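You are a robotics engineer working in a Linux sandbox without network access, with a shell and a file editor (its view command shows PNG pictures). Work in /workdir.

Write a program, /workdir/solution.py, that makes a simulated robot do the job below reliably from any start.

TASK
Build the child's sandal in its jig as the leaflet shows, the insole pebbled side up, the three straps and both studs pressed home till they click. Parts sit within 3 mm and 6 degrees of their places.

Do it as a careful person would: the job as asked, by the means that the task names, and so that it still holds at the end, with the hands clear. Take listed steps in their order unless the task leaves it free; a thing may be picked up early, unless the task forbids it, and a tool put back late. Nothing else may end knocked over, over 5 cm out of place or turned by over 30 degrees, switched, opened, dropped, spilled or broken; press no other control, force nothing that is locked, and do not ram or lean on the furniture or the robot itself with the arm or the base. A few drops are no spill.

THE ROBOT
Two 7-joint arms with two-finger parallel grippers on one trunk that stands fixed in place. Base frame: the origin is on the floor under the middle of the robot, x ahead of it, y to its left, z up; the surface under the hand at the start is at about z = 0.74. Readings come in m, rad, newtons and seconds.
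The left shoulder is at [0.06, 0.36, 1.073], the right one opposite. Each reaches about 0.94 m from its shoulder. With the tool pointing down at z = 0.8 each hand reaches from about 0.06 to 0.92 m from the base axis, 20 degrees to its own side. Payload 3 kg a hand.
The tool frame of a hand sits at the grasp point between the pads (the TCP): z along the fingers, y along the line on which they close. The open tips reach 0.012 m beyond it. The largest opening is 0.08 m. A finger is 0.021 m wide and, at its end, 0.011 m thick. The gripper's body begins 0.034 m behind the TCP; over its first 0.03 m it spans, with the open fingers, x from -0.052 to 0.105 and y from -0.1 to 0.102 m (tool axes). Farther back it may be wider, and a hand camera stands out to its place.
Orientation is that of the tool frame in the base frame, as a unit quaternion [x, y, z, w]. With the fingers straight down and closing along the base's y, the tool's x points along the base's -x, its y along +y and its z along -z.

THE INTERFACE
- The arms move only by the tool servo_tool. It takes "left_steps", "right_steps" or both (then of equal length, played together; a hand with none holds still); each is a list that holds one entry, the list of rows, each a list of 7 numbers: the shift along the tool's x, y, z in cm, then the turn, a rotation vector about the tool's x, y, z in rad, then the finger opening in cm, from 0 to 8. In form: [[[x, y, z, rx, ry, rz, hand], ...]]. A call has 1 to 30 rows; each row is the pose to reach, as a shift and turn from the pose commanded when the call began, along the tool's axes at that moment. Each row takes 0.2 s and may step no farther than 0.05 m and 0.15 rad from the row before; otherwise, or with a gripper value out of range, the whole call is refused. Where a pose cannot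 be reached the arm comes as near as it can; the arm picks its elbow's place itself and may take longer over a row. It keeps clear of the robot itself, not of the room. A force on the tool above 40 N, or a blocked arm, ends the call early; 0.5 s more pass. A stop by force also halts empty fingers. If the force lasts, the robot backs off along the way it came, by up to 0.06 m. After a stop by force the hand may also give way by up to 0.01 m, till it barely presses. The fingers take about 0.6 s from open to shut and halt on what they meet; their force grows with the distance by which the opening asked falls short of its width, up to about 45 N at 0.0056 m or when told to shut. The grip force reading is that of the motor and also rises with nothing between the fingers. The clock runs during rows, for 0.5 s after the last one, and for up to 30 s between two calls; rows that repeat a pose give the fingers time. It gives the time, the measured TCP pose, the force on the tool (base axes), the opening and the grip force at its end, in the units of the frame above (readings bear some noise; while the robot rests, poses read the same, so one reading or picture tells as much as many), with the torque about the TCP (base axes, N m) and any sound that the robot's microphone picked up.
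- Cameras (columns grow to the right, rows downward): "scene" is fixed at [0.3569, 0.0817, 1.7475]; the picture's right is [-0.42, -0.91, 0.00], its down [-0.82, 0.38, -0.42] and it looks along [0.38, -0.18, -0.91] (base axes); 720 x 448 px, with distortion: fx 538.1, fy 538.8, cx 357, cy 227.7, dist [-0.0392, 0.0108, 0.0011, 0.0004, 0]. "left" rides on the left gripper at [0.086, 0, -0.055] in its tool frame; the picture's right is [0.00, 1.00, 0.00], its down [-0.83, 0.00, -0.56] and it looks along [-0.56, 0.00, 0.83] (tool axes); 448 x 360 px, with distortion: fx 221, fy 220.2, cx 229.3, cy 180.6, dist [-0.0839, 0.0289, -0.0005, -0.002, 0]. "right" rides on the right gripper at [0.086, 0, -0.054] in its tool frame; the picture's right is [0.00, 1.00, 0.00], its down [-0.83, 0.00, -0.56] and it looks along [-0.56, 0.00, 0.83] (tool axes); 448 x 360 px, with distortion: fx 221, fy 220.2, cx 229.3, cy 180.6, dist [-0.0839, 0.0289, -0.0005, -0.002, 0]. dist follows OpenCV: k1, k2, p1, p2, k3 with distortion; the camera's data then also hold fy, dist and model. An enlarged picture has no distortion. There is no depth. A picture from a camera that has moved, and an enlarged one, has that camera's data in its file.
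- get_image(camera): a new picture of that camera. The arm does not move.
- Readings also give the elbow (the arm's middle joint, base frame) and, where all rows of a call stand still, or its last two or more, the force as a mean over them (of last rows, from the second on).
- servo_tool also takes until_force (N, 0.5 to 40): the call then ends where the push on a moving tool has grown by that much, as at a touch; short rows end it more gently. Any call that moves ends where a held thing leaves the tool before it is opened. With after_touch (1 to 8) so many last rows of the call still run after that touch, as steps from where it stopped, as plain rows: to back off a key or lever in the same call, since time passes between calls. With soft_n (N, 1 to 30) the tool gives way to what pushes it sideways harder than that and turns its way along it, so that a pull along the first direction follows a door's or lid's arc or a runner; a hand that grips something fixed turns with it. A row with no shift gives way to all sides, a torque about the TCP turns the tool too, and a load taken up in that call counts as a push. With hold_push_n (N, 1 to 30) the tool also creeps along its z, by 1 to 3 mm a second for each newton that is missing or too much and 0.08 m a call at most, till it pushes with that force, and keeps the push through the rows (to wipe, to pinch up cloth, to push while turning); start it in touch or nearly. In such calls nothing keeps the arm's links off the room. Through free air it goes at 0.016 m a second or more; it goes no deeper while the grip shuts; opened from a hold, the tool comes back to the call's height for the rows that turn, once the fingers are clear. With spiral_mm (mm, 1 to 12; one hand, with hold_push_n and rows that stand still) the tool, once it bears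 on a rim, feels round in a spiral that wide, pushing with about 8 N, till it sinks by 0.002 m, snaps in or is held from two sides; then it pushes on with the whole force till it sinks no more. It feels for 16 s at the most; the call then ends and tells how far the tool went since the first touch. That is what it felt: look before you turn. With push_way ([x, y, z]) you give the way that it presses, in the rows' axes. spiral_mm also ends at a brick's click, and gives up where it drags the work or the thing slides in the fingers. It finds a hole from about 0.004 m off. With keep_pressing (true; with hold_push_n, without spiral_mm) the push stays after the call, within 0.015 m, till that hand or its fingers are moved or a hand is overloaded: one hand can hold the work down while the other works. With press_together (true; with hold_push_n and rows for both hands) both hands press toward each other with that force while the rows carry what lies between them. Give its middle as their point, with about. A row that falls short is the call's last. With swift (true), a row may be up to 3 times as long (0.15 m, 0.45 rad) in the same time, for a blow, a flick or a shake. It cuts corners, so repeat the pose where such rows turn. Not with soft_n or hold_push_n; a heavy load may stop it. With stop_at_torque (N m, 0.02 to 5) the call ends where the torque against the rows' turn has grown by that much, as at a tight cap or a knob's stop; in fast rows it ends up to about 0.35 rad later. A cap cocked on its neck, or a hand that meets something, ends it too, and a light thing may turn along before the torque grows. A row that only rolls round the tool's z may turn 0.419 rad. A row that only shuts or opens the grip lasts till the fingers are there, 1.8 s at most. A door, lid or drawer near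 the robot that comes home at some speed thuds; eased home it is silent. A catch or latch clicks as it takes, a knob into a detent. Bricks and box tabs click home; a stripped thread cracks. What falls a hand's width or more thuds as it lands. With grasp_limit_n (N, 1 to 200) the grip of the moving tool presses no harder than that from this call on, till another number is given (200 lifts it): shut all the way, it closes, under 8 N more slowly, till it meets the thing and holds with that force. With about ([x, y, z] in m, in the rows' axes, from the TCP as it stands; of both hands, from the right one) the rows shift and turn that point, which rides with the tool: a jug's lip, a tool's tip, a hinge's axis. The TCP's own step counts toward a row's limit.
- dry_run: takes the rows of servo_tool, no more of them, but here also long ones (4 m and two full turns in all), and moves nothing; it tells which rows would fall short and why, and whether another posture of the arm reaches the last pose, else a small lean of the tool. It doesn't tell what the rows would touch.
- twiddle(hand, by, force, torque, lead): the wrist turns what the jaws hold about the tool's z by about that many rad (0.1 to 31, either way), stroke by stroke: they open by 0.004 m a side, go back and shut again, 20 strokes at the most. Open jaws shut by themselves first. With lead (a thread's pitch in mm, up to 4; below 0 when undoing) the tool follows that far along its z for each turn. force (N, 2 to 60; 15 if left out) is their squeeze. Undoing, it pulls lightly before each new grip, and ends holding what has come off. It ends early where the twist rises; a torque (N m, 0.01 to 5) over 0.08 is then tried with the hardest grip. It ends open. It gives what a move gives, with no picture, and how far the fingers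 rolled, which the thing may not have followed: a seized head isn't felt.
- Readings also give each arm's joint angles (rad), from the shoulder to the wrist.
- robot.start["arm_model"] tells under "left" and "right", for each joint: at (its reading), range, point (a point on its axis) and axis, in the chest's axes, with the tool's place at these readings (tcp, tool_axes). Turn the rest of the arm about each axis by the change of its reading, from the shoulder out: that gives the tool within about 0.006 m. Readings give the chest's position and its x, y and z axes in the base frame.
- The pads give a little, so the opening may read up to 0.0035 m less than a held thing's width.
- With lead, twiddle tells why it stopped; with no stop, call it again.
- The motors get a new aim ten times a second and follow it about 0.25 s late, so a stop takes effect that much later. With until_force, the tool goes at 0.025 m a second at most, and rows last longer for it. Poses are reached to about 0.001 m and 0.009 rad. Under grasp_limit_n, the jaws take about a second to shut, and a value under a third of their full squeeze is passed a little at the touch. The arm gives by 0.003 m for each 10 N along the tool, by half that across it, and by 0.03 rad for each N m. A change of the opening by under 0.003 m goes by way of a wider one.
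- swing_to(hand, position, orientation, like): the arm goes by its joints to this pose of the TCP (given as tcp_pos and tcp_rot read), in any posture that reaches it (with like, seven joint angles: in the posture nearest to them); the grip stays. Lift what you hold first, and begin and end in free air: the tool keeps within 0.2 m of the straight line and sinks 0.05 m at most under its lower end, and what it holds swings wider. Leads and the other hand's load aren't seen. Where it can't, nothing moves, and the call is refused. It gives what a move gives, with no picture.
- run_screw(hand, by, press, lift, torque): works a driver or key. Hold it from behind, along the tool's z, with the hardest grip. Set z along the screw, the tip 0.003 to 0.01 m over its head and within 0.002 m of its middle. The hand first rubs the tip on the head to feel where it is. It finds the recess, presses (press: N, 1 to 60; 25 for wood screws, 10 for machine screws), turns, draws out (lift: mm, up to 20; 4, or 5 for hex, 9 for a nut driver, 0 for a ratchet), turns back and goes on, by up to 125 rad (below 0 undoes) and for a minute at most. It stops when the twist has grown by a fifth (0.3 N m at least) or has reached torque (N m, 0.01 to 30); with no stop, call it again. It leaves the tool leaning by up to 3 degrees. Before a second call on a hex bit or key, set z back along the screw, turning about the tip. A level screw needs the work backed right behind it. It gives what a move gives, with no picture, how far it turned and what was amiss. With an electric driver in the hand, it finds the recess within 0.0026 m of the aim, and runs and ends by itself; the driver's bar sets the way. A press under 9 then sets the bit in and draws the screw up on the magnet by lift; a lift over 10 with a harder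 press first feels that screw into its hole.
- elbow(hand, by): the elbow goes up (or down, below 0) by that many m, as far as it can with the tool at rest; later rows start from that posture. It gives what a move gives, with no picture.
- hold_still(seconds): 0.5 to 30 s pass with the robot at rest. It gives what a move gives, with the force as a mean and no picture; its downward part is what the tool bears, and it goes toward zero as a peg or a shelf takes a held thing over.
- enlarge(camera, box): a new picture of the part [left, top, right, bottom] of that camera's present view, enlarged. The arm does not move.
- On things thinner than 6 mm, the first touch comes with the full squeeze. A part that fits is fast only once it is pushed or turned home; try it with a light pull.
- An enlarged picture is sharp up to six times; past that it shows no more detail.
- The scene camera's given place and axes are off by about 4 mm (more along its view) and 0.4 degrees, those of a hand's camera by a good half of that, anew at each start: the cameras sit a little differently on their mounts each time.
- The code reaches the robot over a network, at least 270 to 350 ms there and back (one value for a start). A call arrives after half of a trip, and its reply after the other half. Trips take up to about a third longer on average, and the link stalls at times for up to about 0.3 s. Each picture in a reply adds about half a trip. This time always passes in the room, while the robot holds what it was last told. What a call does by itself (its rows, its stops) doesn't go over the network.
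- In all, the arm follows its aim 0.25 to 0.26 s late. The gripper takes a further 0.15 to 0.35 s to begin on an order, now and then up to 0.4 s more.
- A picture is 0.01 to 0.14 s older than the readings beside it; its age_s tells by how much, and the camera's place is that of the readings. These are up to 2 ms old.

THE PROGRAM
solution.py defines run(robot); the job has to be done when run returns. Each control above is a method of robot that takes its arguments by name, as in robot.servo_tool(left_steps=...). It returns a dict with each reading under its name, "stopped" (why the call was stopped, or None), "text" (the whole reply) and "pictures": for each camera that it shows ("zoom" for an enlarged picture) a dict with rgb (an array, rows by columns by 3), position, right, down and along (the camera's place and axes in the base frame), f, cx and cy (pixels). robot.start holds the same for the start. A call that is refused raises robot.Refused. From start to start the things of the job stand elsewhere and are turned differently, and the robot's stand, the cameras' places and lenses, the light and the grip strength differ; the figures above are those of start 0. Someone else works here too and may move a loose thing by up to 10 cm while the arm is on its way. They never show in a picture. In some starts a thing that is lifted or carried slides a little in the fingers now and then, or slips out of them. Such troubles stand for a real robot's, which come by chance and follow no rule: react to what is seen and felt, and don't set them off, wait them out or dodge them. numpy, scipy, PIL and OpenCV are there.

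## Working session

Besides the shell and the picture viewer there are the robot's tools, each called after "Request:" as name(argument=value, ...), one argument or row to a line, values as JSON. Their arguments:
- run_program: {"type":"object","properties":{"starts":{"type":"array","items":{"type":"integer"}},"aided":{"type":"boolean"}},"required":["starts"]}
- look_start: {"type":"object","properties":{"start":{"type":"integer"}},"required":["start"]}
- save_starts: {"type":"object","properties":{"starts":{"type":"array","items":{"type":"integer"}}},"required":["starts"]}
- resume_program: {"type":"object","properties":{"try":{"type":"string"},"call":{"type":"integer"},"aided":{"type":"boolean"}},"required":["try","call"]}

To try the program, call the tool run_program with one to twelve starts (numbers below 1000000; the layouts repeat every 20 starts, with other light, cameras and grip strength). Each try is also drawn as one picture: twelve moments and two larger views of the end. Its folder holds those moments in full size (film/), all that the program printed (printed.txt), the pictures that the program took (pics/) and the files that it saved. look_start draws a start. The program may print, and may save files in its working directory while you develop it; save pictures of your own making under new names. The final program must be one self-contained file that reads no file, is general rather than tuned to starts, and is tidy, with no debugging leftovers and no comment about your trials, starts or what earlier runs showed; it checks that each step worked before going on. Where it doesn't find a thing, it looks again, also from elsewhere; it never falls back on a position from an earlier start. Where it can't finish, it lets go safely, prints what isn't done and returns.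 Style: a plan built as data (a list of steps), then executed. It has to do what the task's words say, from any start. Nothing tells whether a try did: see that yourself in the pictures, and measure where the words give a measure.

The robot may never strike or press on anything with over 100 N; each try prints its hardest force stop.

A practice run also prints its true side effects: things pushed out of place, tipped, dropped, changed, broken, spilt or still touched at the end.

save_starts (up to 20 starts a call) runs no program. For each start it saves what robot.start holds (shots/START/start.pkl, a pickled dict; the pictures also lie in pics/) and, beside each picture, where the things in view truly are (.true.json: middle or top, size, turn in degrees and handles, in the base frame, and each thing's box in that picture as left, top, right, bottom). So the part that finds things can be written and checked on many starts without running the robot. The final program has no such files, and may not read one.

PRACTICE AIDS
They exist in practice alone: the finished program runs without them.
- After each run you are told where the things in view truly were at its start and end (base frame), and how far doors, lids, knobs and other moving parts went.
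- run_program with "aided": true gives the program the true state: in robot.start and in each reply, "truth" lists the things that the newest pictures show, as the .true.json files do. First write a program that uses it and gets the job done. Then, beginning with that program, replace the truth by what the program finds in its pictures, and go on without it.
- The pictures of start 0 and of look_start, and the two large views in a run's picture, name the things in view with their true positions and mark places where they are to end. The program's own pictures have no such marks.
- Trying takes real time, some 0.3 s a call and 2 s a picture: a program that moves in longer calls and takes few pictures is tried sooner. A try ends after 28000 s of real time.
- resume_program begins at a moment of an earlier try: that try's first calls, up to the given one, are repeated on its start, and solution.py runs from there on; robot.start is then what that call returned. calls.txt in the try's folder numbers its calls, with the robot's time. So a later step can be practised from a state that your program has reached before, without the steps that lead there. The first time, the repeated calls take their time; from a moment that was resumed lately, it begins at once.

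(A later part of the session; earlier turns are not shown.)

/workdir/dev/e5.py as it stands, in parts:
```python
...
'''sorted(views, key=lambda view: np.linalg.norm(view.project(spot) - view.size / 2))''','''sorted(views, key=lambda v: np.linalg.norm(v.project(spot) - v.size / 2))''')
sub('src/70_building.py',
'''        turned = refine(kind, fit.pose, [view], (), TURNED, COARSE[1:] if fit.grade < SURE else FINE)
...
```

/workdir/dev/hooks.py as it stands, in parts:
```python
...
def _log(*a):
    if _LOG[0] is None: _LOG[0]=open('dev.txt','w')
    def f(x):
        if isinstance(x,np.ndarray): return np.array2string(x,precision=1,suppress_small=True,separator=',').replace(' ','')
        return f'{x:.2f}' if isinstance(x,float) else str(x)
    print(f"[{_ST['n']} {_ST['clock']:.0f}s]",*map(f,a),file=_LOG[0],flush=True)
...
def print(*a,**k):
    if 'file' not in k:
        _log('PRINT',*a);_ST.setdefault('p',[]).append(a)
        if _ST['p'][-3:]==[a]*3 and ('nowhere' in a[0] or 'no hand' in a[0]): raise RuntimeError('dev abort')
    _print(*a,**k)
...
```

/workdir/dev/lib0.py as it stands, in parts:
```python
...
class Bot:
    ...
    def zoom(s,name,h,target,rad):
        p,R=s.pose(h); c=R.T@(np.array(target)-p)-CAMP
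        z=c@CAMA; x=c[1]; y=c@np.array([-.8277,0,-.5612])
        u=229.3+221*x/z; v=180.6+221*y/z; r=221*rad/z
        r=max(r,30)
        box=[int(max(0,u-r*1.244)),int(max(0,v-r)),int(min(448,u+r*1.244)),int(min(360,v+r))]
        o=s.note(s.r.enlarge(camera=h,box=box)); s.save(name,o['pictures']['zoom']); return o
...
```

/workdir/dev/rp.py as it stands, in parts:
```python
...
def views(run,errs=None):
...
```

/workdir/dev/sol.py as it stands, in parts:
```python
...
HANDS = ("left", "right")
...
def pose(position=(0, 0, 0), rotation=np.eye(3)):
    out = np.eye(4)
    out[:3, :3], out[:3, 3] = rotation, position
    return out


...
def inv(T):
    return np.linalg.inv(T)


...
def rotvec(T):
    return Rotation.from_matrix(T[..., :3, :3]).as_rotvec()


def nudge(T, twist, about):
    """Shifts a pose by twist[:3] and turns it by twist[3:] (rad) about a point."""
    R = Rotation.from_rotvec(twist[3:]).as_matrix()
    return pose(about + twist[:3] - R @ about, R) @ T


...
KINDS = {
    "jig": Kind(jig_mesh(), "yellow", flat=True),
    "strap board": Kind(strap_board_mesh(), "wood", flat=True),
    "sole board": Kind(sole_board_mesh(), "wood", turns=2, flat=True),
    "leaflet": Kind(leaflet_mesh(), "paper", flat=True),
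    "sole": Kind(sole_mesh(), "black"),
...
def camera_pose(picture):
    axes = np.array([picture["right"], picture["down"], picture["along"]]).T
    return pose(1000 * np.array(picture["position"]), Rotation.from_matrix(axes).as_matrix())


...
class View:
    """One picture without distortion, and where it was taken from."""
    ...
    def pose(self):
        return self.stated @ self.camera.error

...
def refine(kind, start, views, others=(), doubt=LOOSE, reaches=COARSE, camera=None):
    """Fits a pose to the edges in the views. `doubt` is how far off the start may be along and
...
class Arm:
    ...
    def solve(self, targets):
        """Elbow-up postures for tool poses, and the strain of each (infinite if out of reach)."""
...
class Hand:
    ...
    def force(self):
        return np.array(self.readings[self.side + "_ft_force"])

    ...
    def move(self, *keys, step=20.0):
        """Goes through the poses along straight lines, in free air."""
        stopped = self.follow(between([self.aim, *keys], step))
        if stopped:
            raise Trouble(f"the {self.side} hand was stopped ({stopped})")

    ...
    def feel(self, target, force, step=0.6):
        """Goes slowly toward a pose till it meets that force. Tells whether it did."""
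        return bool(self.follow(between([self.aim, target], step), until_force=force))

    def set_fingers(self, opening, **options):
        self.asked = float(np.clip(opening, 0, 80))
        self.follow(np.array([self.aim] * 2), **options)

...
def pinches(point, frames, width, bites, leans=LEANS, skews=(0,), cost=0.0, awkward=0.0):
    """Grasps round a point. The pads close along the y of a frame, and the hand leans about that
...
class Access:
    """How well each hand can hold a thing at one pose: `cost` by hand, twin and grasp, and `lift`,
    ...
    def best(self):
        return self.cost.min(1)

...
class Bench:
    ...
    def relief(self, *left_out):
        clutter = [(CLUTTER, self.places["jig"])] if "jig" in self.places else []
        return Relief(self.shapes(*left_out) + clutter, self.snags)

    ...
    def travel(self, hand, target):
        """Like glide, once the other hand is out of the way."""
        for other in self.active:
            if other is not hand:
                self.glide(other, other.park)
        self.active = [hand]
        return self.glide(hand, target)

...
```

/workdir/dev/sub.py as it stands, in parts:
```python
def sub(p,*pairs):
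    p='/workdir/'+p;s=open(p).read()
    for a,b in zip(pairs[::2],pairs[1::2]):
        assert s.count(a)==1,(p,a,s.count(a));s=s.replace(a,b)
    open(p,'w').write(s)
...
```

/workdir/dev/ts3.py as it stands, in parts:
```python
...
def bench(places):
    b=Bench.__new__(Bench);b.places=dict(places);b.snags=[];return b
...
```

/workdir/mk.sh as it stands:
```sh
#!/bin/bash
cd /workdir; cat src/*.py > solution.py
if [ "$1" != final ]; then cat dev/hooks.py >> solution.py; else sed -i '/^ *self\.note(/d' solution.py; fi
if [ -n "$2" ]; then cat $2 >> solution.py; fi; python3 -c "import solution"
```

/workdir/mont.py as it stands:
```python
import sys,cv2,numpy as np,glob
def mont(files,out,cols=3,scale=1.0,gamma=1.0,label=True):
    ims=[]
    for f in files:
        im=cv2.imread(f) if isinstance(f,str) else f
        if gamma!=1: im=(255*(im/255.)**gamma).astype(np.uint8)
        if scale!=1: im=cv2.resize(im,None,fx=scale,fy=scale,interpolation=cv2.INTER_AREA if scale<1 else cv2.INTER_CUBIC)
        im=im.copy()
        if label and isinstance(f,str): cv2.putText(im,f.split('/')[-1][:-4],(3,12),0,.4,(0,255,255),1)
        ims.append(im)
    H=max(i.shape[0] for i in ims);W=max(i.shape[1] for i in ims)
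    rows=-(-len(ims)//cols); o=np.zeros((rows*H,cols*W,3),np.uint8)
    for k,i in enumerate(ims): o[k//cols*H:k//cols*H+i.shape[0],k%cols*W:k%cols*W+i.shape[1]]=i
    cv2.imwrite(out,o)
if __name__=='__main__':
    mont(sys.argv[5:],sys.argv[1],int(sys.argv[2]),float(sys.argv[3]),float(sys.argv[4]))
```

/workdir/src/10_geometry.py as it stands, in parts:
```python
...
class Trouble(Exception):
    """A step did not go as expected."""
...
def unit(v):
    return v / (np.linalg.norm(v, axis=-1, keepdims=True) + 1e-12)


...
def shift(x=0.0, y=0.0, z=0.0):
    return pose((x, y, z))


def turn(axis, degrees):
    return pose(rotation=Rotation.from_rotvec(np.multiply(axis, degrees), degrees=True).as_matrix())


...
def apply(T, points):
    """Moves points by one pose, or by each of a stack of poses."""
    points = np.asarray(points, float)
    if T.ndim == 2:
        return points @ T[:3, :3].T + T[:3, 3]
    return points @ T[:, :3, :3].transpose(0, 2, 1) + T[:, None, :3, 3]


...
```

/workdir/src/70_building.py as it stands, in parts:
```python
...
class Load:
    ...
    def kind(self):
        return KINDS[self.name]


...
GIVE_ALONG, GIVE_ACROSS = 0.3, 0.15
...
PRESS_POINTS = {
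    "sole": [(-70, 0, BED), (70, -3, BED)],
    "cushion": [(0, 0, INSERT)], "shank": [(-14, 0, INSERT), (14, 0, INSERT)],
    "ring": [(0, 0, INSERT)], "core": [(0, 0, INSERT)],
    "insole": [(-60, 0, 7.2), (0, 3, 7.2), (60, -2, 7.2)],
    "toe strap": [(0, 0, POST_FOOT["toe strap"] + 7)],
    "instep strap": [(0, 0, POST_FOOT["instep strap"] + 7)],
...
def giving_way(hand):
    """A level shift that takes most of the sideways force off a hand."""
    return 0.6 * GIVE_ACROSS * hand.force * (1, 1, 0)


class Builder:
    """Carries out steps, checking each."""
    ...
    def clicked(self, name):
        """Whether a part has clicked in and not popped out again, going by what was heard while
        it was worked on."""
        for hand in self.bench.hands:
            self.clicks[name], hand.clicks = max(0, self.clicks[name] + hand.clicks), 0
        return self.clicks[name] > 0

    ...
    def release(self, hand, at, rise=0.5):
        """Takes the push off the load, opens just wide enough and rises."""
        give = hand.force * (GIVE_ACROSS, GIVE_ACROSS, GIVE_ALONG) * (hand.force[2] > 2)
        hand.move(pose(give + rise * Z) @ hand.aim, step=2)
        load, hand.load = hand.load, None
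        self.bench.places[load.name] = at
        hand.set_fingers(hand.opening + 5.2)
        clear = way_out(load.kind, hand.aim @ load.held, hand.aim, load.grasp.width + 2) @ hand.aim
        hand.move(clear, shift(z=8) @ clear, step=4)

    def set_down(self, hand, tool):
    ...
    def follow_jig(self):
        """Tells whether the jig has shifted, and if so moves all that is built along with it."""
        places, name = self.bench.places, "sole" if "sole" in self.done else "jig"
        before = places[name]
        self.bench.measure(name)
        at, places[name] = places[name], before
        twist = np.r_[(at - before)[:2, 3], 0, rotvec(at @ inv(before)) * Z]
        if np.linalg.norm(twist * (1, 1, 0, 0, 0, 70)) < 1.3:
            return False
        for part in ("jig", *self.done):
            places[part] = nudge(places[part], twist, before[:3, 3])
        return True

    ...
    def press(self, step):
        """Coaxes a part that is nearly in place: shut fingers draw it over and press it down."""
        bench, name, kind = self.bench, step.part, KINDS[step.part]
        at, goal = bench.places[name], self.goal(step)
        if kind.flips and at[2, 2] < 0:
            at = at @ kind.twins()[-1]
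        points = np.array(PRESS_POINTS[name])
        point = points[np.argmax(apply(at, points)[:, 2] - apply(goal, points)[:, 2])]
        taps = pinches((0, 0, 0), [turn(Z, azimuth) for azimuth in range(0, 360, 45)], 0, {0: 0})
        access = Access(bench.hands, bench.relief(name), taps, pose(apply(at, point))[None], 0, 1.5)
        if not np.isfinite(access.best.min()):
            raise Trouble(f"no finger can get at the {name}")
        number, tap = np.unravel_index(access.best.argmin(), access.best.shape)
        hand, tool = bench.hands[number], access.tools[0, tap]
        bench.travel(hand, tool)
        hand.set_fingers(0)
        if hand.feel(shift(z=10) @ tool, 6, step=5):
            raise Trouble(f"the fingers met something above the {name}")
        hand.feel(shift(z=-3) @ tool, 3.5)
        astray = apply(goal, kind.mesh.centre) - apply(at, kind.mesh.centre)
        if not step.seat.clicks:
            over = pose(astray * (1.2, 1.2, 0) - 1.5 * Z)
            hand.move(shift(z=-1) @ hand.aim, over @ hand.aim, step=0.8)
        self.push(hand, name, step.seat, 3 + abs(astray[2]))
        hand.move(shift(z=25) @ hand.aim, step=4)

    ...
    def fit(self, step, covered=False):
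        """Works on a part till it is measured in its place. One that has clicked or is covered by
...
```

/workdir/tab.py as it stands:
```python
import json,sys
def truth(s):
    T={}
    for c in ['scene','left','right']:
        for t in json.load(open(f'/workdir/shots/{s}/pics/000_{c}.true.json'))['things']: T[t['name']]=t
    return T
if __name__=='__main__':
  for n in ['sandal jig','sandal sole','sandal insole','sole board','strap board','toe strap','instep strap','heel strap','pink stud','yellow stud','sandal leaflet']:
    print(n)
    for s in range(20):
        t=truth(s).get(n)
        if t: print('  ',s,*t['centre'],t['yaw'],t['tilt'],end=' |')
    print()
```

Request:
resume_program(
  try="029_start53",
  call=173,
)

```text
start 53: the program ran to its end; ended at 319 s after 0 calls; force stops 0; side effects: sa sole is still touched; picture: runs/031_start53/film.png
truly, at the start (base frame, m): sandal jig middle [0.615, 0.065, 0.751], turned -90.0 degrees; sandal sole middle [0.681, 0.236, 0.77], turned -87.0 degrees; heel ring middle [0.51, -0.245, 0.76], turned -90.0 degrees; heel core middle [0.5, -0.185, 0.76], turned -90.0 degrees; shank middle [0.59, -0.245, 0.76], turned -90.0 degrees; ball cushion middle [0.667, -0.24, 0.76], turned -90.0 degrees; sandal insole middle [0.628, 0.349, 0.762], turned -92.0 degrees; toe strap middle [0.879, -0.256, 0.766], turned 4.0 degrees; instep strap middle [0.74, -0.185, 0.779], turned 148.0 degrees; heel strap middle [0.658, -0.335, 0.752], turned 83.0 degrees; pink stud middle [0.598, -0.186, 0.754], turned -130.0 degrees; yellow stud middle [0.656, -0.174, 0.754], turned -21.0 degrees; sole board middle [0.626, 0.285, 0.749], turned -92.0 degrees; strap board middle [0.615, -0.155, 0.766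], turned -90.0 degrees
truly, at the end (base frame, m): sandal jig middle [0.615, 0.065, 0.751], turned -90.0 degrees; sandal sole middle [0.614, 0.065, 0.763], turned -90.0 degrees; heel ring middle [0.545, 0.066, 0.764], turned -74.0 degrees; heel core middle [0.5, -0.185, 0.76], turned -90.0 degrees; shank middle [0.598, 0.07, 0.764], turned -89.0 degrees; ball cushion middle [0.66, 0.066, 0.764], turned -90.0 degrees; sandal insole middle [0.628, 0.349, 0.762], turned -92.0 degrees; toe strap middle [0.879, -0.256, 0.766], turned 4.0 degrees; instep strap middle [0.74, -0.185, 0.779], turned 148.0 degrees; heel strap middle [0.658, -0.335, 0.752], turned 83.0 degrees; pink stud middle [0.598, -0.186, 0.754], turned -130.0 degrees; yellow stud middle [0.656, -0.174, 0.754], turned -21.0 degrees; strap board middle [0.615, -0.155, 0.766], turned -90.0 degrees; sole board middle [0.626, 0.285, 0.749], turned -92.0 degrees; yellow duster middle [0.601, -0.524, 0.754]; sandal leaflet middle [0.925, 0.016, 0.873], turned -88.0 degrees
None ['left_tcp_pos: [0.5465, 0.0659, 0.7814]', 'left_ft_force: [3.1, -1.1, -0.1]', 'left_mean force: [2.2, -0.86, -0.23]', 'left_opening: 0.0342', 'left_grasp_force: 0.1', 'right_tcp_pos: [0.3806, -0.5503, 0.9999]', 'right_ft_force: [0.3, 0.5, -0.7]', 'right_mean force: [0.12, -0.14, 0.07]', 'right_opening: 0.0799', 'right_grasp_force: 0.2']
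```

Request:
resume_program(
  try="029_start71",
  call=284,
)

```text
start 71: the program ran to its end; ended at 541 s after 0 calls; force stops 0; side effects: none; picture: runs/032_start71/film.png
truly, at the start (base frame, m): sandal jig middle [0.715, 0.065, 0.751], turned -90.0 degrees; sandal sole middle [0.686, 0.224, 0.769], turned 90.0 degrees; heel ring middle [0.61, -0.245, 0.76], turned -90.0 degrees; heel core middle [0.6, -0.185, 0.76], turned -90.0 degrees; shank middle [0.69, -0.245, 0.76], turned -90.0 degrees; ball cushion middle [0.767, -0.24, 0.76], turned -90.0 degrees; sandal insole middle [0.732, 0.35, 0.762], turned -93.0 degrees; toe strap middle [0.86, -0.339, 0.766], turned -31.0 degrees; instep strap middle [0.71, -0.141, 0.782], turned -68.0 degrees; heel strap middle [0.637, -0.065, 0.763], turned 146.0 degrees; pink stud middle [0.804, -0.05, 0.754], turned 136.0 degrees; yellow stud middle [0.725, -0.31, 0.746], turned 111.0 degrees; sole board middle [0.729, 0.285, 0.749], turned -93.0 degrees; strap board middle [0.715, -0.155, 0.766], turned -90.0 degrees
truly, at the end (base frame, m): sandal jig middle [0.715, 0.065, 0.751], turned -90.0 degrees; sandal sole middle [0.714, 0.064, 0.763], turned -90.0 degrees; sandal insole middle [0.714, 0.064, 0.776], turned -90.0 degrees; toe strap middle [0.768, 0.064, 0.788], turned 90.0 degrees; instep strap middle [0.71, -0.141, 0.782], turned -68.0 degrees; heel strap middle [0.637, -0.066, 0.763], turned 146.0 degrees; pink stud middle [0.804, -0.05, 0.754], turned 136.0 degrees; yellow stud middle [0.725, -0.31, 0.746], turned 111.0 degrees; sole board middle [0.729, 0.285, 0.749], turned -93.0 degrees; strap board middle [0.715, -0.155, 0.766], turned -90.0 degrees; sandal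 leaflet middle [1.042, 0.103, 0.873], turned -91.0 degrees; yellow-banded insole pair middle [0.594, 0.67, 0.749], turned -177.0 degrees; green-banded insole pair middle [0.688, 0.67, 0.749], turned 178.0 degrees
None ['left_tcp_pos: [0.3799, 0.5501, 1.0002]', 'left_ft_force: [0.3, -0.1, -0.5]', 'left_mean force: [-0.1, 0.21, 0.06]', 'left_opening: 0.08', 'left_grasp_force: 0.0', 'right_tcp_pos: [0.7682, 0.068, 0.805]', 'right_ft_force: [-0.1, -0.3, 0.3]', 'right_mean force: [0.26, 0.32, 0.24]', 'right_opening: 0.0253', 'right_grasp_force: 0.0']
```

```bash
cd /workdir; python3 - <<'E'
import glob,os
from mont import mont
fs=[f for f in sorted(glob.glob('runs/029_start71/pics/*zoom.png')) if 262<int(os.path.basename(f)[:3])<400]
print(len(fs))
mont(fs,'pics/m.png',6,0.66)
E
ls runs/032_start71 runs/032_start71/film
```

```text
25
runs/032_start71:
calls.txt
film
film.png
printed.txt
solution.py

runs/032_start71/film:
00_0s.png
01_32s.png
02_56s.png
03_84s.png
04_134s.png
05_161s.png
06_205s.png
07_244s.png
08_304s.png
09_378s.png
10_443s.png
11_541s.png
```

View /workdir/pics/m.png

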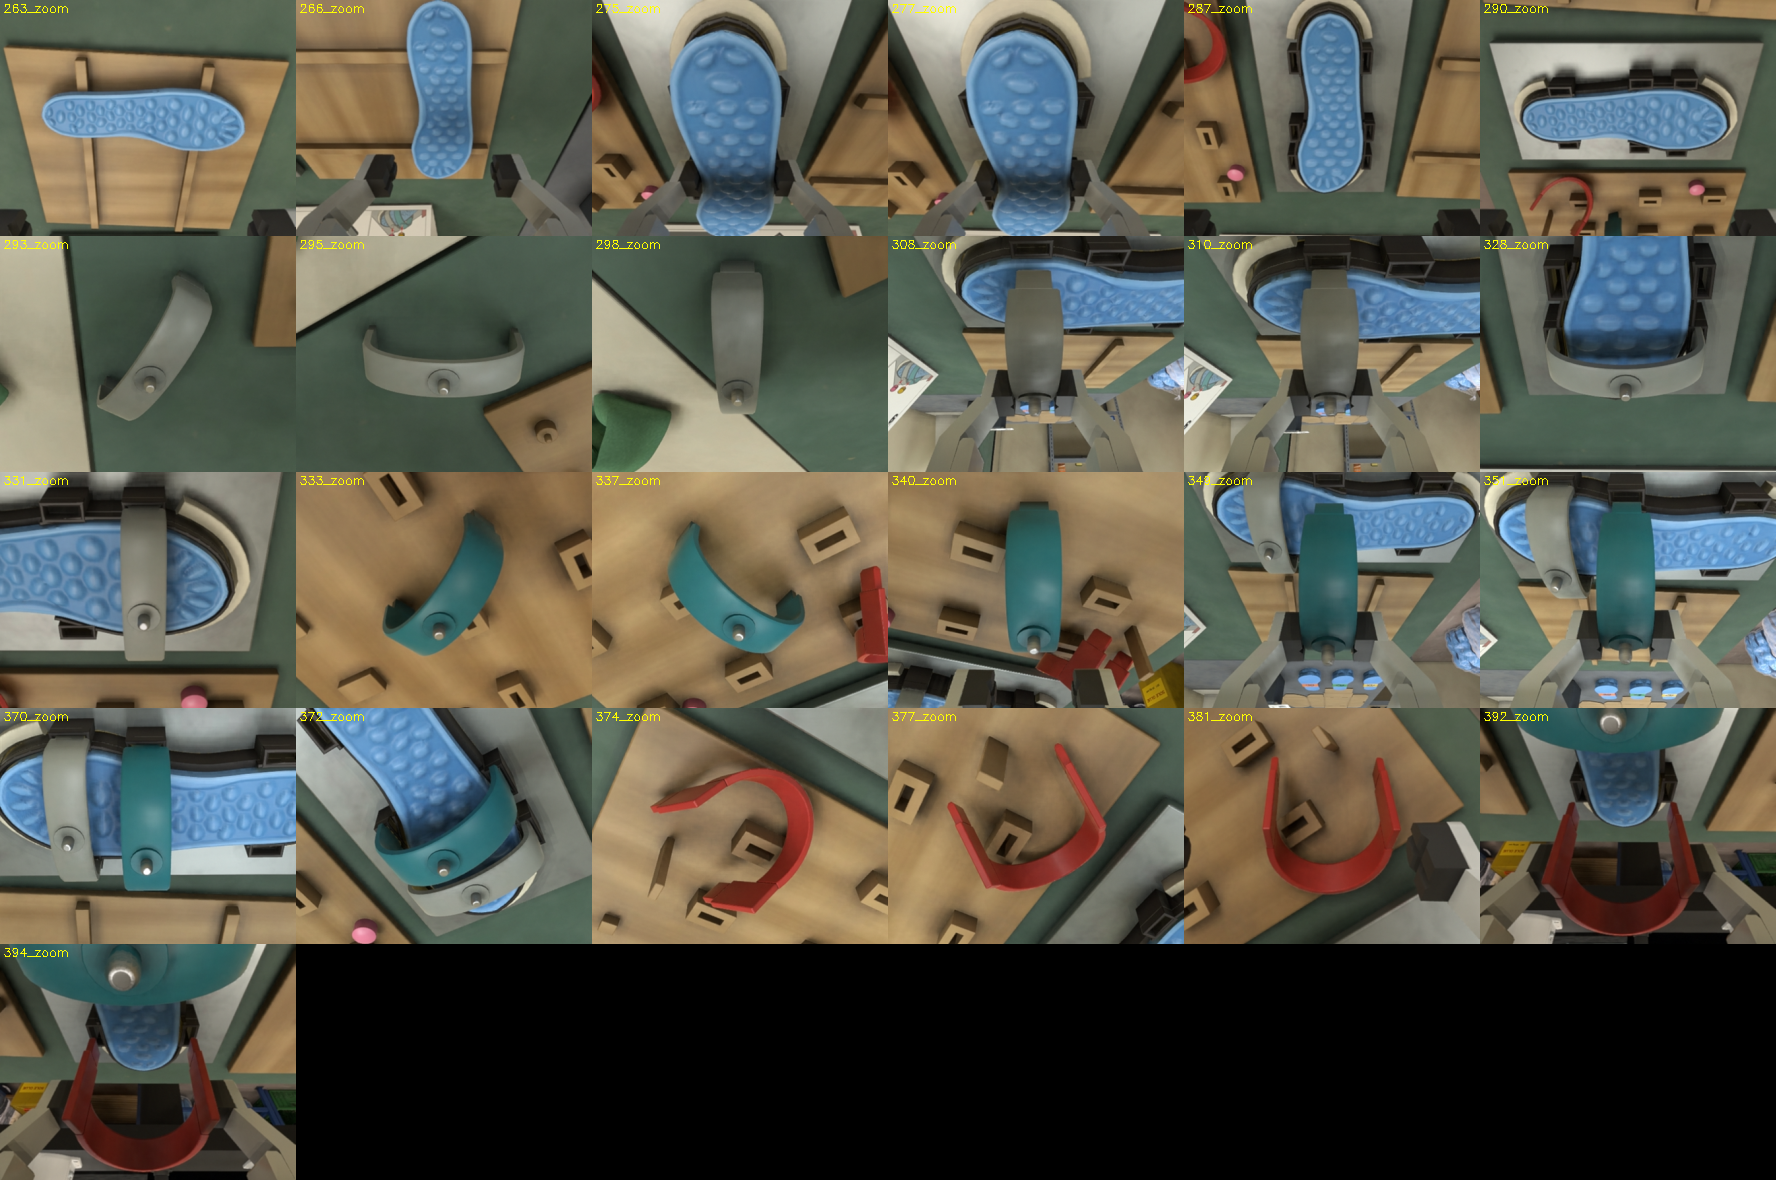

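```bash
cd /workdir/dev; export OMP_NUM_THREADS=1 OPENBLAS_NUM_THREADS=1; sed -n 284p ../runs/029_start71/calls.txt; tail -2 ../runs/032_start71/calls.txt; cat > r71.py <<'E'
from load import *
from rp import *
import json
V,cams=views('030_start71')
st=pickle.load(open(sorted(glob.glob('/workdir/runs/030_start71/state*.pkl'),key=lambda s:int(s.split('state')[-1][:-4]))[-1],'rb'))
def view(n,h):
    p=json.load(open(f'/workdir/runs/029_start71/pics/{n:03d}_zoom.json'));p['rgb']=cv2.imread(f'/workdir/runs/029_start71/pics/{n:03d}_zoom.png')[...,::-1].copy()
    return View(cams[h],p,camera_pose(p)@inv(cams[h].stated_mount),80)
P=st['places'];np.set_printoptions(precision=1,suppress=True)
for h in HANDS:
  for pair in ((287,290),(328,331),(370,372),(493,495)):
    vs=[view(n,h) for n in pair]
    oth=[(KINDS[k].mesh,a) for k,a in P.items() if k!='insole' and (pair[0]>400 or 'st' not in k)]
    for name in ('insole','sole'):
        oth=[(KINDS[k].mesh,a) for k,a in P.items() if k!=name and (pair[0]>400 or 'st' not in k)]
        f=refine(KINDS[name],P[name],vs,oth)
        print(h,pair,name,f.pose[:3,3],np.degrees(rotvec(f.pose)),np.round(f.grade,2))
E
python3 r71.py
```

```text
284 551.5 s servo_tool
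283 537.8 s servo_tool
284 540.6 s servo_tool
left (287, 290) insole [713.6  66.1 767.4] [ 0.  -0.3  0.2] 0.84
left (287, 290) sole [713.4  65.8 751.1] [-0.   0.1  0.3] 0.65
left (328, 331) insole [713.   66.7 768.5] [ 0.2 -0.7  0.6] 0.46
left (328, 331) sole [713.1  66.5 752.9] [1.  0.2 0.4] 0.42
left (370, 372) insole [714.5  65.8 768.4] [-1.8  0.4  0.8] 0.41
left (370, 372) sole [713.3  65.7 751.4] [-0.8 -0.5  0.4] 0.38
left (493, 495) insole [714.5  66.6 768.8] [-1.4  0.8  1.2] 0.73
left (493, 495) sole [713.5  67.  749.9] [-1.7 -0.9  0.4] 0.39
right (287, 290) insole [712.9  64.4 764.3] [-2.5 -2.6  1.6] 0.62
right (287, 290) sole [712.2  64.4 751.4] [ 0.6 -0.2  0.2] 0.45
right (328, 331) insole [712.6  65.6 766.1] [-2.4 -2.2  0.8] 0.59
right (328, 331) sole [712.1  65.4 752.7] [-0.9  0.   0.1] 0.29
right (370, 372) insole [714.2  65.4 768.1] [-0.3  0.   0.3] 0.49
right (370, 372) sole [713.9  65.1 751.7] [-0.2  0.   0.4] 0.52
right (493, 495) insole [713.9  65.4 768.4] [-0.5 -0.1  0.3] 0.84
right (493, 495) sole [713.9  65.  751.6] [-0.8  0.   0.5] 0.68
```

View /workdir/runs/032_start71/film.png

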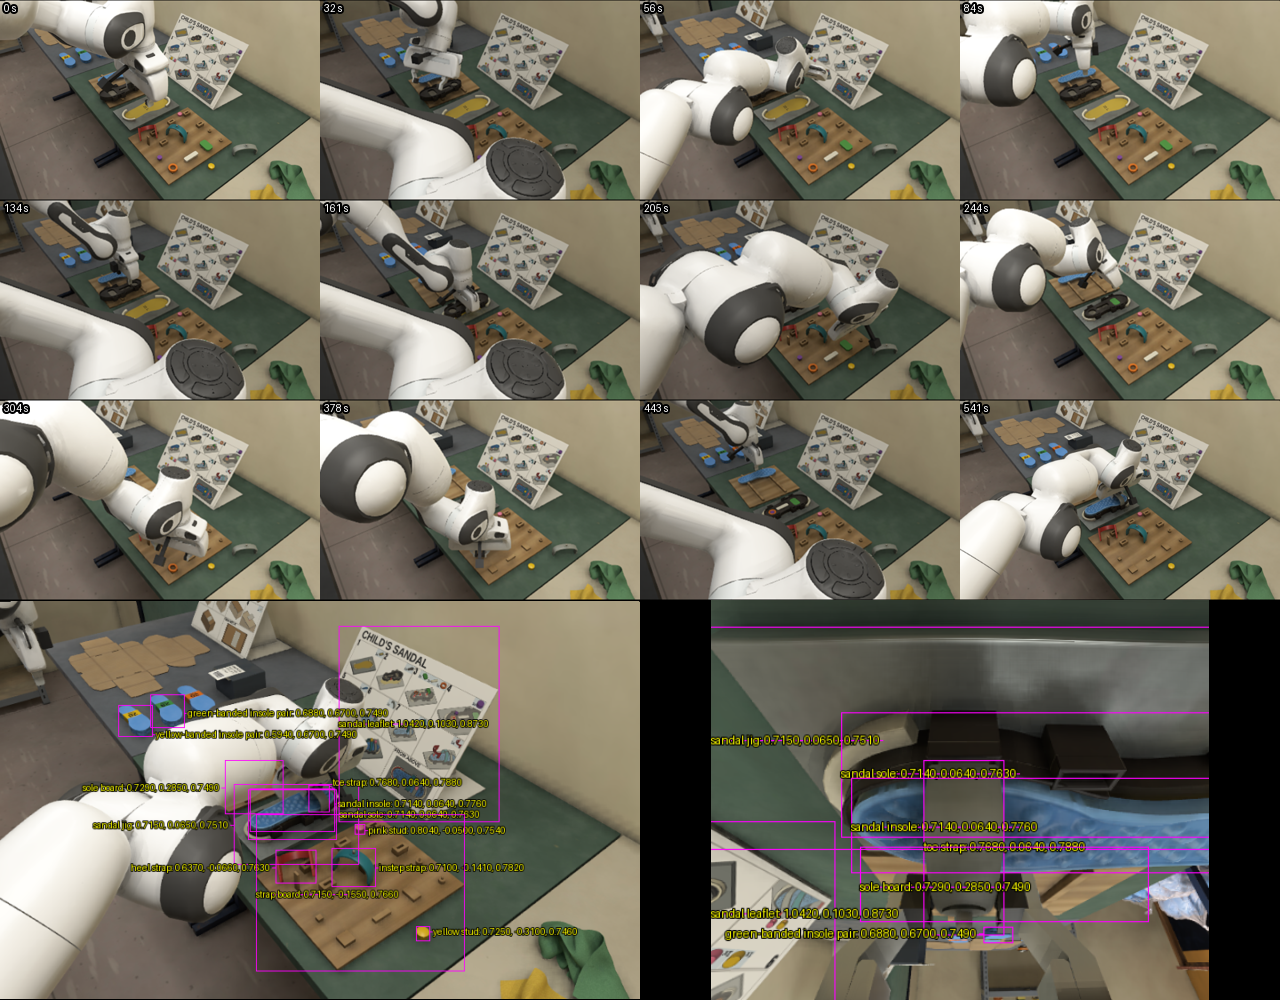

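```bash
cd /workdir/dev; cat sub.py; cat > e1.py <<'E'
from sub import *
sub('src/70_building.py',
'''    "sole": [(-70, 0, BED), (70, -3, BED)],
''','''    "sole": [(x, 0, RIM + 1) for x in (-70, -35, 70, 85)],
''',
'''    "insole": [(-60, 0, 7.2), (0, 3, 7.2), (60, -2, 7.2)],
''','''    "insole": [(x, 0, 7.2) for x in (-60, -35, 0, 60, 83)],
''',
'''        """Takes the push off the load, opens just wide enough and rises."""
''','''        """Takes the push off the load, opens just wide enough and rises. A finger that has come
        to bear on something is eased off it first, or it would drag that up."""
''',
'''        hand.set_fingers(hand.opening + 5.2)
''','''        hand.set_fingers(hand.opening + 5.2)
        if np.linalg.norm(hand.force[:2]) > 1.5:
            hand.move(pose(giving_way(hand) + 0.8 * unit(hand.force * (1, 1, 0))) @ hand.aim)
''',
'''        """Tells whether the jig has shifted, and if so moves all that is built along with it."""
''','''        """Tells whether the work has moved. A sole that has ridden up is put back; if the jig has
        shifted, all that is built is moved along with it."""
''',
'''        at, places[name] = places[name], before
''','''        at, places[name] = places[name], before
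        if apply(at - before, JIG_ENDS)[:, 2].max() > 4:
            self.fit(self.begun["sole"], covered="insole" in self.done)
            return True
''',
'''        point = points[np.argmax(apply(at, points)[:, 2] - apply(goal, points)[:, 2])]
        taps = pinches((0, 0, 0), [turn(Z, azimuth) for azimuth in range(0, 360, 45)], 0, {0: 0})
        access = Access(bench.hands, bench.relief(name), taps, pose(apply(at, point))[None], 0, 1.5)
        if not np.isfinite(access.best.min()):
            raise Trouble(f"no finger can get at the {name}")
        number, tap = np.unravel_index(access.best.argmin(), access.best.shape)
        hand, tool = bench.hands[number], access.tools[0, tap]
''','''        taps = pinches((0, 0, 0), [turn(Z, azimuth) for azimuth in range(0, 360, 45)], 0, {0: 0})
        spots = np.array([pose(point) for point in apply(at, points)])
        access = Access(bench.hands, bench.relief(name), taps, spots, 0, 1.5)
        cost = access.cost - 10 * apply(at - goal, points)[:, 2:]
        if not np.isfinite(cost.min()):
            raise Trouble(f"no finger can get at the {name}")
        number, spot, tap = np.unravel_index(cost.argmin(), cost.shape)
        hand, tool = bench.hands[number], access.tools[spot, tap]
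''',
'''        hand.feel(shift(z=-3) @ tool, 3.5)
        astray = apply(goal, kind.mesh.centre) - apply(at, kind.mesh.centre)
        if not step.seat.clicks:
            over = pose(astray * (1.2, 1.2, 0) - 1.5 * Z)
''','''        hand.feel(shift(z=-17 if name == "sole" else -3) @ tool, 3.5)
        astray = apply(goal - at, points[spot] if name in LONG_PARTS else kind.mesh.centre)
        if not step.seat.clicks:
            over = pose((astray + np.clip(astray, -1.5, 1.5)) * (1, 1, 0) - 1.5 * Z)
''')
E
PYTHONPATH=. python3 e1.py; sed -n 30,83p ../src/10_geometry.py; cat x_drop.py
```

```text
def sub(p,*pairs):
    p='/workdir/'+p;s=open(p).read()
    for a,b in zip(pairs[::2],pairs[1::2]):
        assert s.count(a)==1,(p,a,s.count(a));s=s.replace(a,b)
    open(p,'w').write(s)
def cut(p,a,b,new):
    p='/workdir/'+p;s=open(p).read();i=s.index(a);j=s.index(b,i) if b else len(s)
    open(p,'w').write(s[:i]+new+s[j:])

def unit(v):
    return v / (np.linalg.norm(v, axis=-1, keepdims=True) + 1e-12)


def pose(position=(0, 0, 0), rotation=np.eye(3)):
    out = np.eye(4)
    out[:3, :3], out[:3, 3] = rotation, position
    return out


def shift(x=0.0, y=0.0, z=0.0):
    return pose((x, y, z))


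def turn(axis, degrees):
    return pose(rotation=Rotation.from_rotvec(np.multiply(axis, degrees), degrees=True).as_matrix())


def inv(T):
    return np.linalg.inv(T)


def apply(T, points):
    """Moves points by one pose, or by each of a stack of poses."""
    points = np.asarray(points, float)
    if T.ndim == 2:
        return points @ T[:3, :3].T + T[:3, 3]
    return points @ T[:, :3, :3].transpose(0, 2, 1) + T[:, None, :3, 3]


def rotvec(T):
    return Rotation.from_matrix(T[..., :3, :3]).as_rotvec()


def nudge(T, twist, about):
    """Shifts a pose by twist[:3] and turns it by twist[3:] (rad) about a point."""
    R = Rotation.from_rotvec(twist[3:]).as_matrix()
    return pose(about + twist[:3] - R @ about, R) @ T


def angle(a, b):
    return np.degrees(np.arccos(np.clip(np.sum(unit(a) * unit(b), axis=-1), -1, 1)))


def aligned(a, b):
    """The shortest turn that takes direction a to direction b."""
    axis = np.cross(a, b)
    if np.linalg.norm(axis) < 1e-6:
        axis = np.cross(a, X if abs(a[0]) < 0.9 else Y)
    return turn(unit(axis), angle(a, b))


DOWN = turn(Y, 180)

_rng=[None];_dropped=set();_swing=Hand.swing
def _dswing(s,target,posture):
    if s.load and s.load.name not in _dropped and np.linalg.norm((target-s.aim)[:2,3])>60:
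        _dropped.add(s.load.name);t=_rng[0].uniform(.15,.9)
        path=s.arm.forward(np.linspace(s.posture,posture,30))[0];path=between([s.aim,*path[3::3][:-1],target],1e9,1e9)
        path=between([s.aim,*path],38,8);k=max(1,int(t*len(path)));p=path[:k+2];rel=inv(s.aim)@p
        rows=np.c_[rel[:,:3,3]/10,rotvec(rel),np.where(np.arange(len(p))>=k-1,min(8,s.opening/10+.6),0)]
        if len(rows)<=30 and np.linalg.norm(rows[:,3:6],axis=1).max()<2.5:
            s.call('servo_tool',**{s.side+'_steps':[rows.tolist()]});s.aim=p[-1];s.set_fingers(0)
            _log('DROPPED',s.load.name,p[min(k,len(p)-1)][:3,3]);_swing(s,target,posture)
            raise Trouble('dev drop')
    return _swing(s,target,posture)
Hand.swing=_dswing
def _run(robot):
    _rng[0]=np.random.default_rng(int(1e4*abs(robot.start['left_tcp_pos'][0]))+SEED)
    builder=Builder(robot);bench=builder.bench;bench.find_jig();bench.survey()
    for step in PLAN:
        try:
            if isinstance(step,Fitting):
                if step.base in builder.done or step.base=='jig': builder.fit(step)
            else: builder.check(Check(tuple(p for p in step.parts if p in builder.done)))
        except (Trouble,RuntimeError) as t:
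            _log('GAVE UP',getattr(step,'part',''),t);_ST['p']=[];builder.make_safe()
    for hand in bench.active: bench.glide(hand,hand.park)
    _print('done:',list(builder.done))
SEED=0
```

```bash
cd /workdir/dev; PYTHONPATH=. python3 - <<'E'
from sub import *
sub('src/70_building.py','''hand.feel(shift(z=-17 if name == "sole" else -3) @ tool, 3.5)''','''hand.feel(shift(z=-16) @ tool, 3.5)''')
E
cat > x_lift.py <<'E'

_release=Builder.release;_did=set()
def _lrelease(s,hand,at,rise=0.5):
    name=hand.load.name;b=s.bench;sole=b.places.get('sole')
    if name in ('heel strap','toe strap') and name not in _did and s.clicked(name):
        _did.add(name);sg=-1 if name=='heel strap' else 1
        give=hand.force*(GIVE_ACROSS,GIVE_ACROSS,GIVE_ALONG);hand.move(pose(give)@hand.aim,step=2)
        piv=apply(sole,(-sg*100,0,0));T=nudge(np.eye(4),np.r_[0,0,0,sole[:3,1]*-sg*np.radians(3.3)],piv)
        hand.move(T@hand.aim,step=1);hand.move(pose(sole[:3,0]*sg*3.5+sole[:3,1]*1.0)@hand.aim,step=1);_log('LIFTED by',name,hand.force)
    _release(s,hand,at,rise)
    if name=='ring' and name not in _did:
        _did.add(name)
        gs=pinches((-102.5,0,RIM-2),ACROSS_X+[turn(Z,-90)],3,{2.5:0},(0,))
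        tools=np.array([sole@g.tool for g in gs]);k=hand.arm.solve(tools)[1].argmin();tool=tools[k]
        b.travel(hand,tool);hand.set_fingers(9);hand.feel(shift(z=5)@tool,6,step=5);hand.feel(tool,4,step=1);hand.set_fingers(0,grasp_limit_n=20);_log('rim',hand.opening)
        hand.move(shift(z=12)@hand.aim,step=1);hand.move(pose(sole[:3,0]*-3.2+sole[:3,1]*1.2)@hand.aim,step=1);hand.set_fingers(9);hand.move(shift(z=20)@hand.aim);_log('LIFTED rim')
Builder.release=_lrelease
E
cd ..; ./mk.sh dev dev/x_lift.py
```

```text
(no output)
```

Request:
run_program(
  starts=[53,41,44,47],
  aided=true,
)

```text
start 53: the program ran to its end; ended at 1351 s after 685 calls; force stops 0; side effects: none; picture: runs/033_start53/film.png
truly, at the start (base frame, m): sandal jig middle [0.615, 0.065, 0.751], turned -90.0 degrees; sandal sole middle [0.681, 0.236, 0.77], turned -87.0 degrees; heel ring middle [0.51, -0.245, 0.76], turned -90.0 degrees; heel core middle [0.5, -0.185, 0.76], turned -90.0 degrees; shank middle [0.59, -0.245, 0.76], turned -90.0 degrees; ball cushion middle [0.667, -0.24, 0.76], turned -90.0 degrees; sandal insole middle [0.628, 0.349, 0.762], turned -92.0 degrees; toe strap middle [0.879, -0.256, 0.766], turned 4.0 degrees; instep strap middle [0.74, -0.185, 0.779], turned 148.0 degrees; heel strap middle [0.658, -0.335, 0.752], turned 83.0 degrees; pink stud middle [0.598, -0.186, 0.754], turned -130.0 degrees; yellow stud middle [0.656, -0.174, 0.754], turned -21.0 degrees; sole board middle [0.626, 0.285, 0.749], turned -92.0 degrees; strap board middle [0.615, -0.155, 0.766], turned -90.0 degrees
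truly, at the end (base frame, m): sandal jig middle [0.615, 0.065, 0.751], turned -90.0 degrees; sandal sole middle [0.615, 0.065, 0.763], turned -90.0 degrees; sandal insole middle [0.615, 0.065, 0.772], turned -90.0 degrees; toe strap middle [0.669, 0.065, 0.788], turned 90.0 degrees; instep strap middle [0.629, 0.067, 0.796], turned -90.0 degrees; heel strap middle [0.536, 0.066, 0.791], turned -90.0 degrees; pink stud middle [0.669, 0.065, 0.814], turned -68.0 degrees; yellow stud middle [0.629, 0.067, 0.83], turned 42.0 degrees; yellow-banded insole pair middle [0.494, 0.67, 0.749], turned -177.0 degrees; yellow duster middle [0.601, -0.524, 0.754]; green-banded insole pair middle [0.588, 0.67, 0.749], turned 178.0 degrees; orange-banded insole pair middle [0.682, 0.67, 0.749], turned -178.0 degrees; sole board middle [0.626, 0.285, 0.749], turned -92.0 degrees; sample box right inner wall middle [0.589, 0.853, 0.741], turned to 0.0 degrees (shut 90.0, open 0.0)
truly, parts that move: sample box right inner wall turns from 90 (shut) to 0 (open) degrees: 0 at the start, 0 to 0 on the way, 0 at the end
sole: no finger can get at the sole; looking again.
sole: no finger can get at the sole; looking again.
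sole: no finger can get at the sole; looking again.
sole: no finger can get at the sole; looking again.
The sandal is built.

start 41: the program ran to its end; ended at 1294 s after 634 calls; force stops 0; side effects: none; picture: runs/033_start41/film.png
truly, at the start (base frame, m): sandal jig middle [0.665, -0.035, 0.751], turned -90.0 degrees; sandal sole middle [0.654, 0.162, 0.769], turned 83.0 degrees; heel ring middle [0.56, -0.345, 0.76], turned -90.0 degrees; heel core middle [0.55, -0.285, 0.76], turned -90.0 degrees; shank middle [0.64, -0.345, 0.76], turned -90.0 degrees; ball cushion middle [0.717, -0.34, 0.76], turned -90.0 degrees; sandal insole middle [0.69, 0.261, 0.762], turned -96.0 degrees; toe strap middle [0.64, -0.271, 0.774], turned -8.0 degrees; instep strap middle [0.626, -0.166, 0.782], turned 51.0 degrees; heel strap middle [0.642, -0.434, 0.752], turned 4.0 degrees; pink stud middle [0.525, -0.181, 0.754], turned -95.0 degrees; yellow stud middle [0.882, -0.323, 0.746], turned 118.0 degrees; sole board middle [0.683, 0.197, 0.749], turned -96.0 degrees; strap board middle [0.665, -0.255, 0.766], turned -90.0 degrees
truly, at the end (base frame, m): sandal jig middle [0.665, -0.035, 0.751], turned -90.0 degrees; sandal sole middle [0.665, -0.036, 0.763], turned -90.0 degrees; sandal insole middle [0.666, -0.035, 0.772], turned -90.0 degrees; toe strap middle [0.719, -0.036, 0.788], turned -90.0 degrees; instep strap middle [0.679, -0.033, 0.796], turned 90.0 degrees; heel strap middle [0.586, -0.034, 0.791], turned -90.0 degrees; pink stud middle [0.719, -0.036, 0.814], turned 99.0 degrees; yellow stud middle [0.679, -0.033, 0.83], turned 140.0 degrees; yellow-banded insole pair middle [0.544, 0.57, 0.749], turned -177.0 degrees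; green-banded insole pair middle [0.638, 0.57, 0.749], turned 178.0 degrees; yellow duster middle [0.651, -0.624, 0.754]; orange-banded insole pair middle [0.732, 0.57, 0.749], turned -178.0 degrees
truly, parts that move: sample box right inner wall turns from 90 (shut) to 0 (open) degrees: 0 at the start, 0 to 0 on the way, 0 at the end
The sandal is built.

start 44: the program ran to its end; ended at 1368 s after 719 calls; force stops 0; side effects: none; picture: runs/033_start44/film.png
truly, at the start (base frame, m): sandal jig middle [0.665, 0.015, 0.751], turned -90.0 degrees; sandal sole middle [0.685, 0.178, 0.769], turned -91.0 degrees; heel ring middle [0.56, -0.295, 0.76], turned -90.0 degrees; heel core middle [0.55, -0.235, 0.76], turned -90.0 degrees; shank middle [0.64, -0.295, 0.76], turned -90.0 degrees; ball cushion middle [0.717, -0.29, 0.76], turned -90.0 degrees; sandal insole middle [0.688, 0.303, 0.762], turned -91.0 degrees; toe strap middle [0.922, -0.291, 0.766], turned 156.0 degrees; instep strap middle [0.689, -0.221, 0.782], turned 28.0 degrees; heel strap middle [0.581, -0.132, 0.778], turned -46.0 degrees; pink stud middle [0.521, -0.38, 0.746], turned 104.0 degrees; yellow stud middle [0.648, -0.349, 0.746], turned 119.0 degrees; strap board middle [0.665, -0.205, 0.766], turned -90.0 degrees; sole board middle [0.686, 0.239, 0.749], turned -91.0 degrees; yellow-banded insole pair middle [0.544, 0.619, 0.749], turned -177.0 degrees; green-banded insole pair middle [0.638, 0.62, 0.749], turned 178.0 degrees
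truly, at the end (base frame, m): sandal jig middle [0.665, 0.015, 0.751], turned -90.0 degrees; sandal sole middle [0.664, 0.014, 0.763], turned -90.0 degrees; sandal insole middle [0.664, 0.014, 0.772], turned -90.0 degrees; toe strap middle [0.718, 0.013, 0.788], turned -90.0 degrees; instep strap middle [0.678, 0.016, 0.796], turned 90.0 degrees; heel strap middle [0.585, 0.015, 0.791], turned -90.0 degrees; pink stud middle [0.718, 0.013, 0.814], turned -56.0 degrees; yellow stud middle [0.678, 0.016, 0.83], turned 29.0 degrees; yellow-banded insole pair middle [0.544, 0.619, 0.749], turned -177.0 degrees; yellow duster middle [0.65, -0.574, 0.754]; green-banded insole pair middle [0.638, 0.62, 0.749], turned 178.0 degrees; orange-banded insole pair middle [0.732, 0.619, 0.749], turned -178.0 degrees; sample box right inner wall middle [0.64, 0.803, 0.741], turned to 0.0 degrees (shut 90.0, open 0.0)
truly, parts that move: sample box right inner wall turns from 90 (shut) to 0 (open) degrees: 0 at the start, 0 to 0 on the way, 0 at the end
toe strap: the toe strap found no way in; looking again.
The sandal is built.

start 47: the program ran to its end; ended at 7682 s after 2981 calls; force stops 0; side effects: none; picture: runs/033_start47/film.png
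truly, at the start (base frame, m): sandal jig middle [0.665, 0.065, 0.751], turned -90.0 degrees; sandal sole middle [0.671, 0.23, 0.769], turned -84.0 degrees; heel ring middle [0.571, -0.247, 0.76], turned -87.0 degrees; heel core middle [0.558, -0.188, 0.76], turned -87.0 degrees; shank middle [0.651, -0.243, 0.76], turned -87.0 degrees; ball cushion middle [0.728, -0.235, 0.76], turned -87.0 degrees; sandal insole middle [0.659, 0.354, 0.762], turned -84.0 degrees; toe strap middle [0.806, -0.212, 0.774], turned -115.0 degrees; instep strap middle [0.502, 0.081, 0.774], turned -76.0 degrees; heel strap middle [0.71, -0.148, 0.76], turned 81.0 degrees; pink stud middle [0.683, -0.034, 0.754], turned -71.0 degrees; yellow stud middle [0.869, -0.284, 0.746], turned -58.0 degrees; sole board middle [0.665, 0.29, 0.749], turned -84.0 degrees; strap board middle [0.672, -0.152, 0.766], turned -87.0 degrees; green-banded insole pair middle [0.638, 0.67, 0.749], turned 178.0 degrees; yellow-banded insole pair middle [0.544, 0.67, 0.749], turned -177.0 degrees
truly, at the end (base frame, m): sandal jig middle [0.665, 0.065, 0.751], turned -90.0 degrees; sandal sole middle [0.661, 0.065, 0.768], turned -90.0 degrees; sandal insole middle [0.662, 0.065, 0.778], turned -90.0 degrees; toe strap middle [0.716, 0.065, 0.791], turned -90.0 degrees; instep strap middle [0.677, 0.067, 0.801], turned -90.0 degrees; heel strap middle [0.584, 0.066, 0.8], turned -90.0 degrees; pink stud middle [0.683, -0.034, 0.754], turned -71.0 degrees; yellow stud middle [0.869, -0.284, 0.746], turned -58.0 degrees; yellow-banded insole pair middle [0.544, 0.67, 0.749], turned -177.0 degrees; yellow duster middle [0.651, -0.524, 0.754]; green-banded insole pair middle [0.638, 0.67, 0.749], turned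 178.0 degrees; orange-banded insole pair middle [0.732, 0.67, 0.749], turned -178.0 degrees
truly, parts that move: sample box right inner wall turns from 90 (shut) to 0 (open) degrees: 0 at the start, 0 to 0 on the way, 0 at the end
again.
For now, the heel strap is nowhere in sight.
sole: the sole is nowhere in sight; looking again.
For now, the heel strap is nowhere in sight.
heel strap: the sole would not go in; looking again.
For now, the sole is nowhere in sight.
heel strap: the heel strap is nowhere in sight; looking again.
For now, the sole is nowhere in sight.
heel strap: the heel strap is nowhere in sight; looking again.
For now, the sole is nowhere in sight.
heel strap: the heel strap is nowhere in sight; looking again.
For now, the sole is nowhere in sight.
heel strap: the heel strap is nowhere in sight; looking again.
For now, the right hand was stopped (out of reach).
Starting the step over, because the heel strap would not go in.
heel strap: the heel strap is nowhere in sight; looking again.
For now, the right hand was stopped (out of reach).
heel strap: the heel strap is nowhere in sight; looking again.
For now, the right hand was stopped (out of reach).
heel strap: the heel strap is nowhere in sight; looking again.
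For now, the right hand was stopped (out of reach).
heel strap: the heel strap is nowhere in sight; looking again.
For now, the right hand was stopped (out of reach).
heel strap: the heel strap is nowhere in sight; looking again.
For now, the right hand was stopped (out of reach).
heel strap: the heel strap is nowhere in sight; looking again.
For now, the right hand was stopped (out of reach).
heel strap: the heel strap is nowhere in sight; looking again.
For now, the right hand was stopped (out of reach).
Starting the step over, because the heel strap would not go in.
heel strap: the heel strap is nowhere in sight; looking again.
For now, the right hand was stopped (out of reach).
heel strap: the heel strap is nowhere in sight; looking again.
For now, the right hand was stopped (out of reach).
heel strap: the heel strap is nowhere in sight; looking again.
For now, the right hand was stopped (out of reach).
heel strap: the heel strap is nowhere in sight; looking again.
For now, the right hand was stopped (out of reach).
heel strap: the heel strap is nowhere in sight; looking again.
For now, the right hand was stopped (out of reach).
heel strap: the heel strap is nowhere in sight; looking again.
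For now, the right hand was stopped (out of reach).
heel strap: the heel strap is nowhere in sight; looking again.
For now, the right hand was stopped (out of reach).
Stopped, because the heel strap would not go in. Not done: sole, heel strap, pink stud, yellow stud.
```

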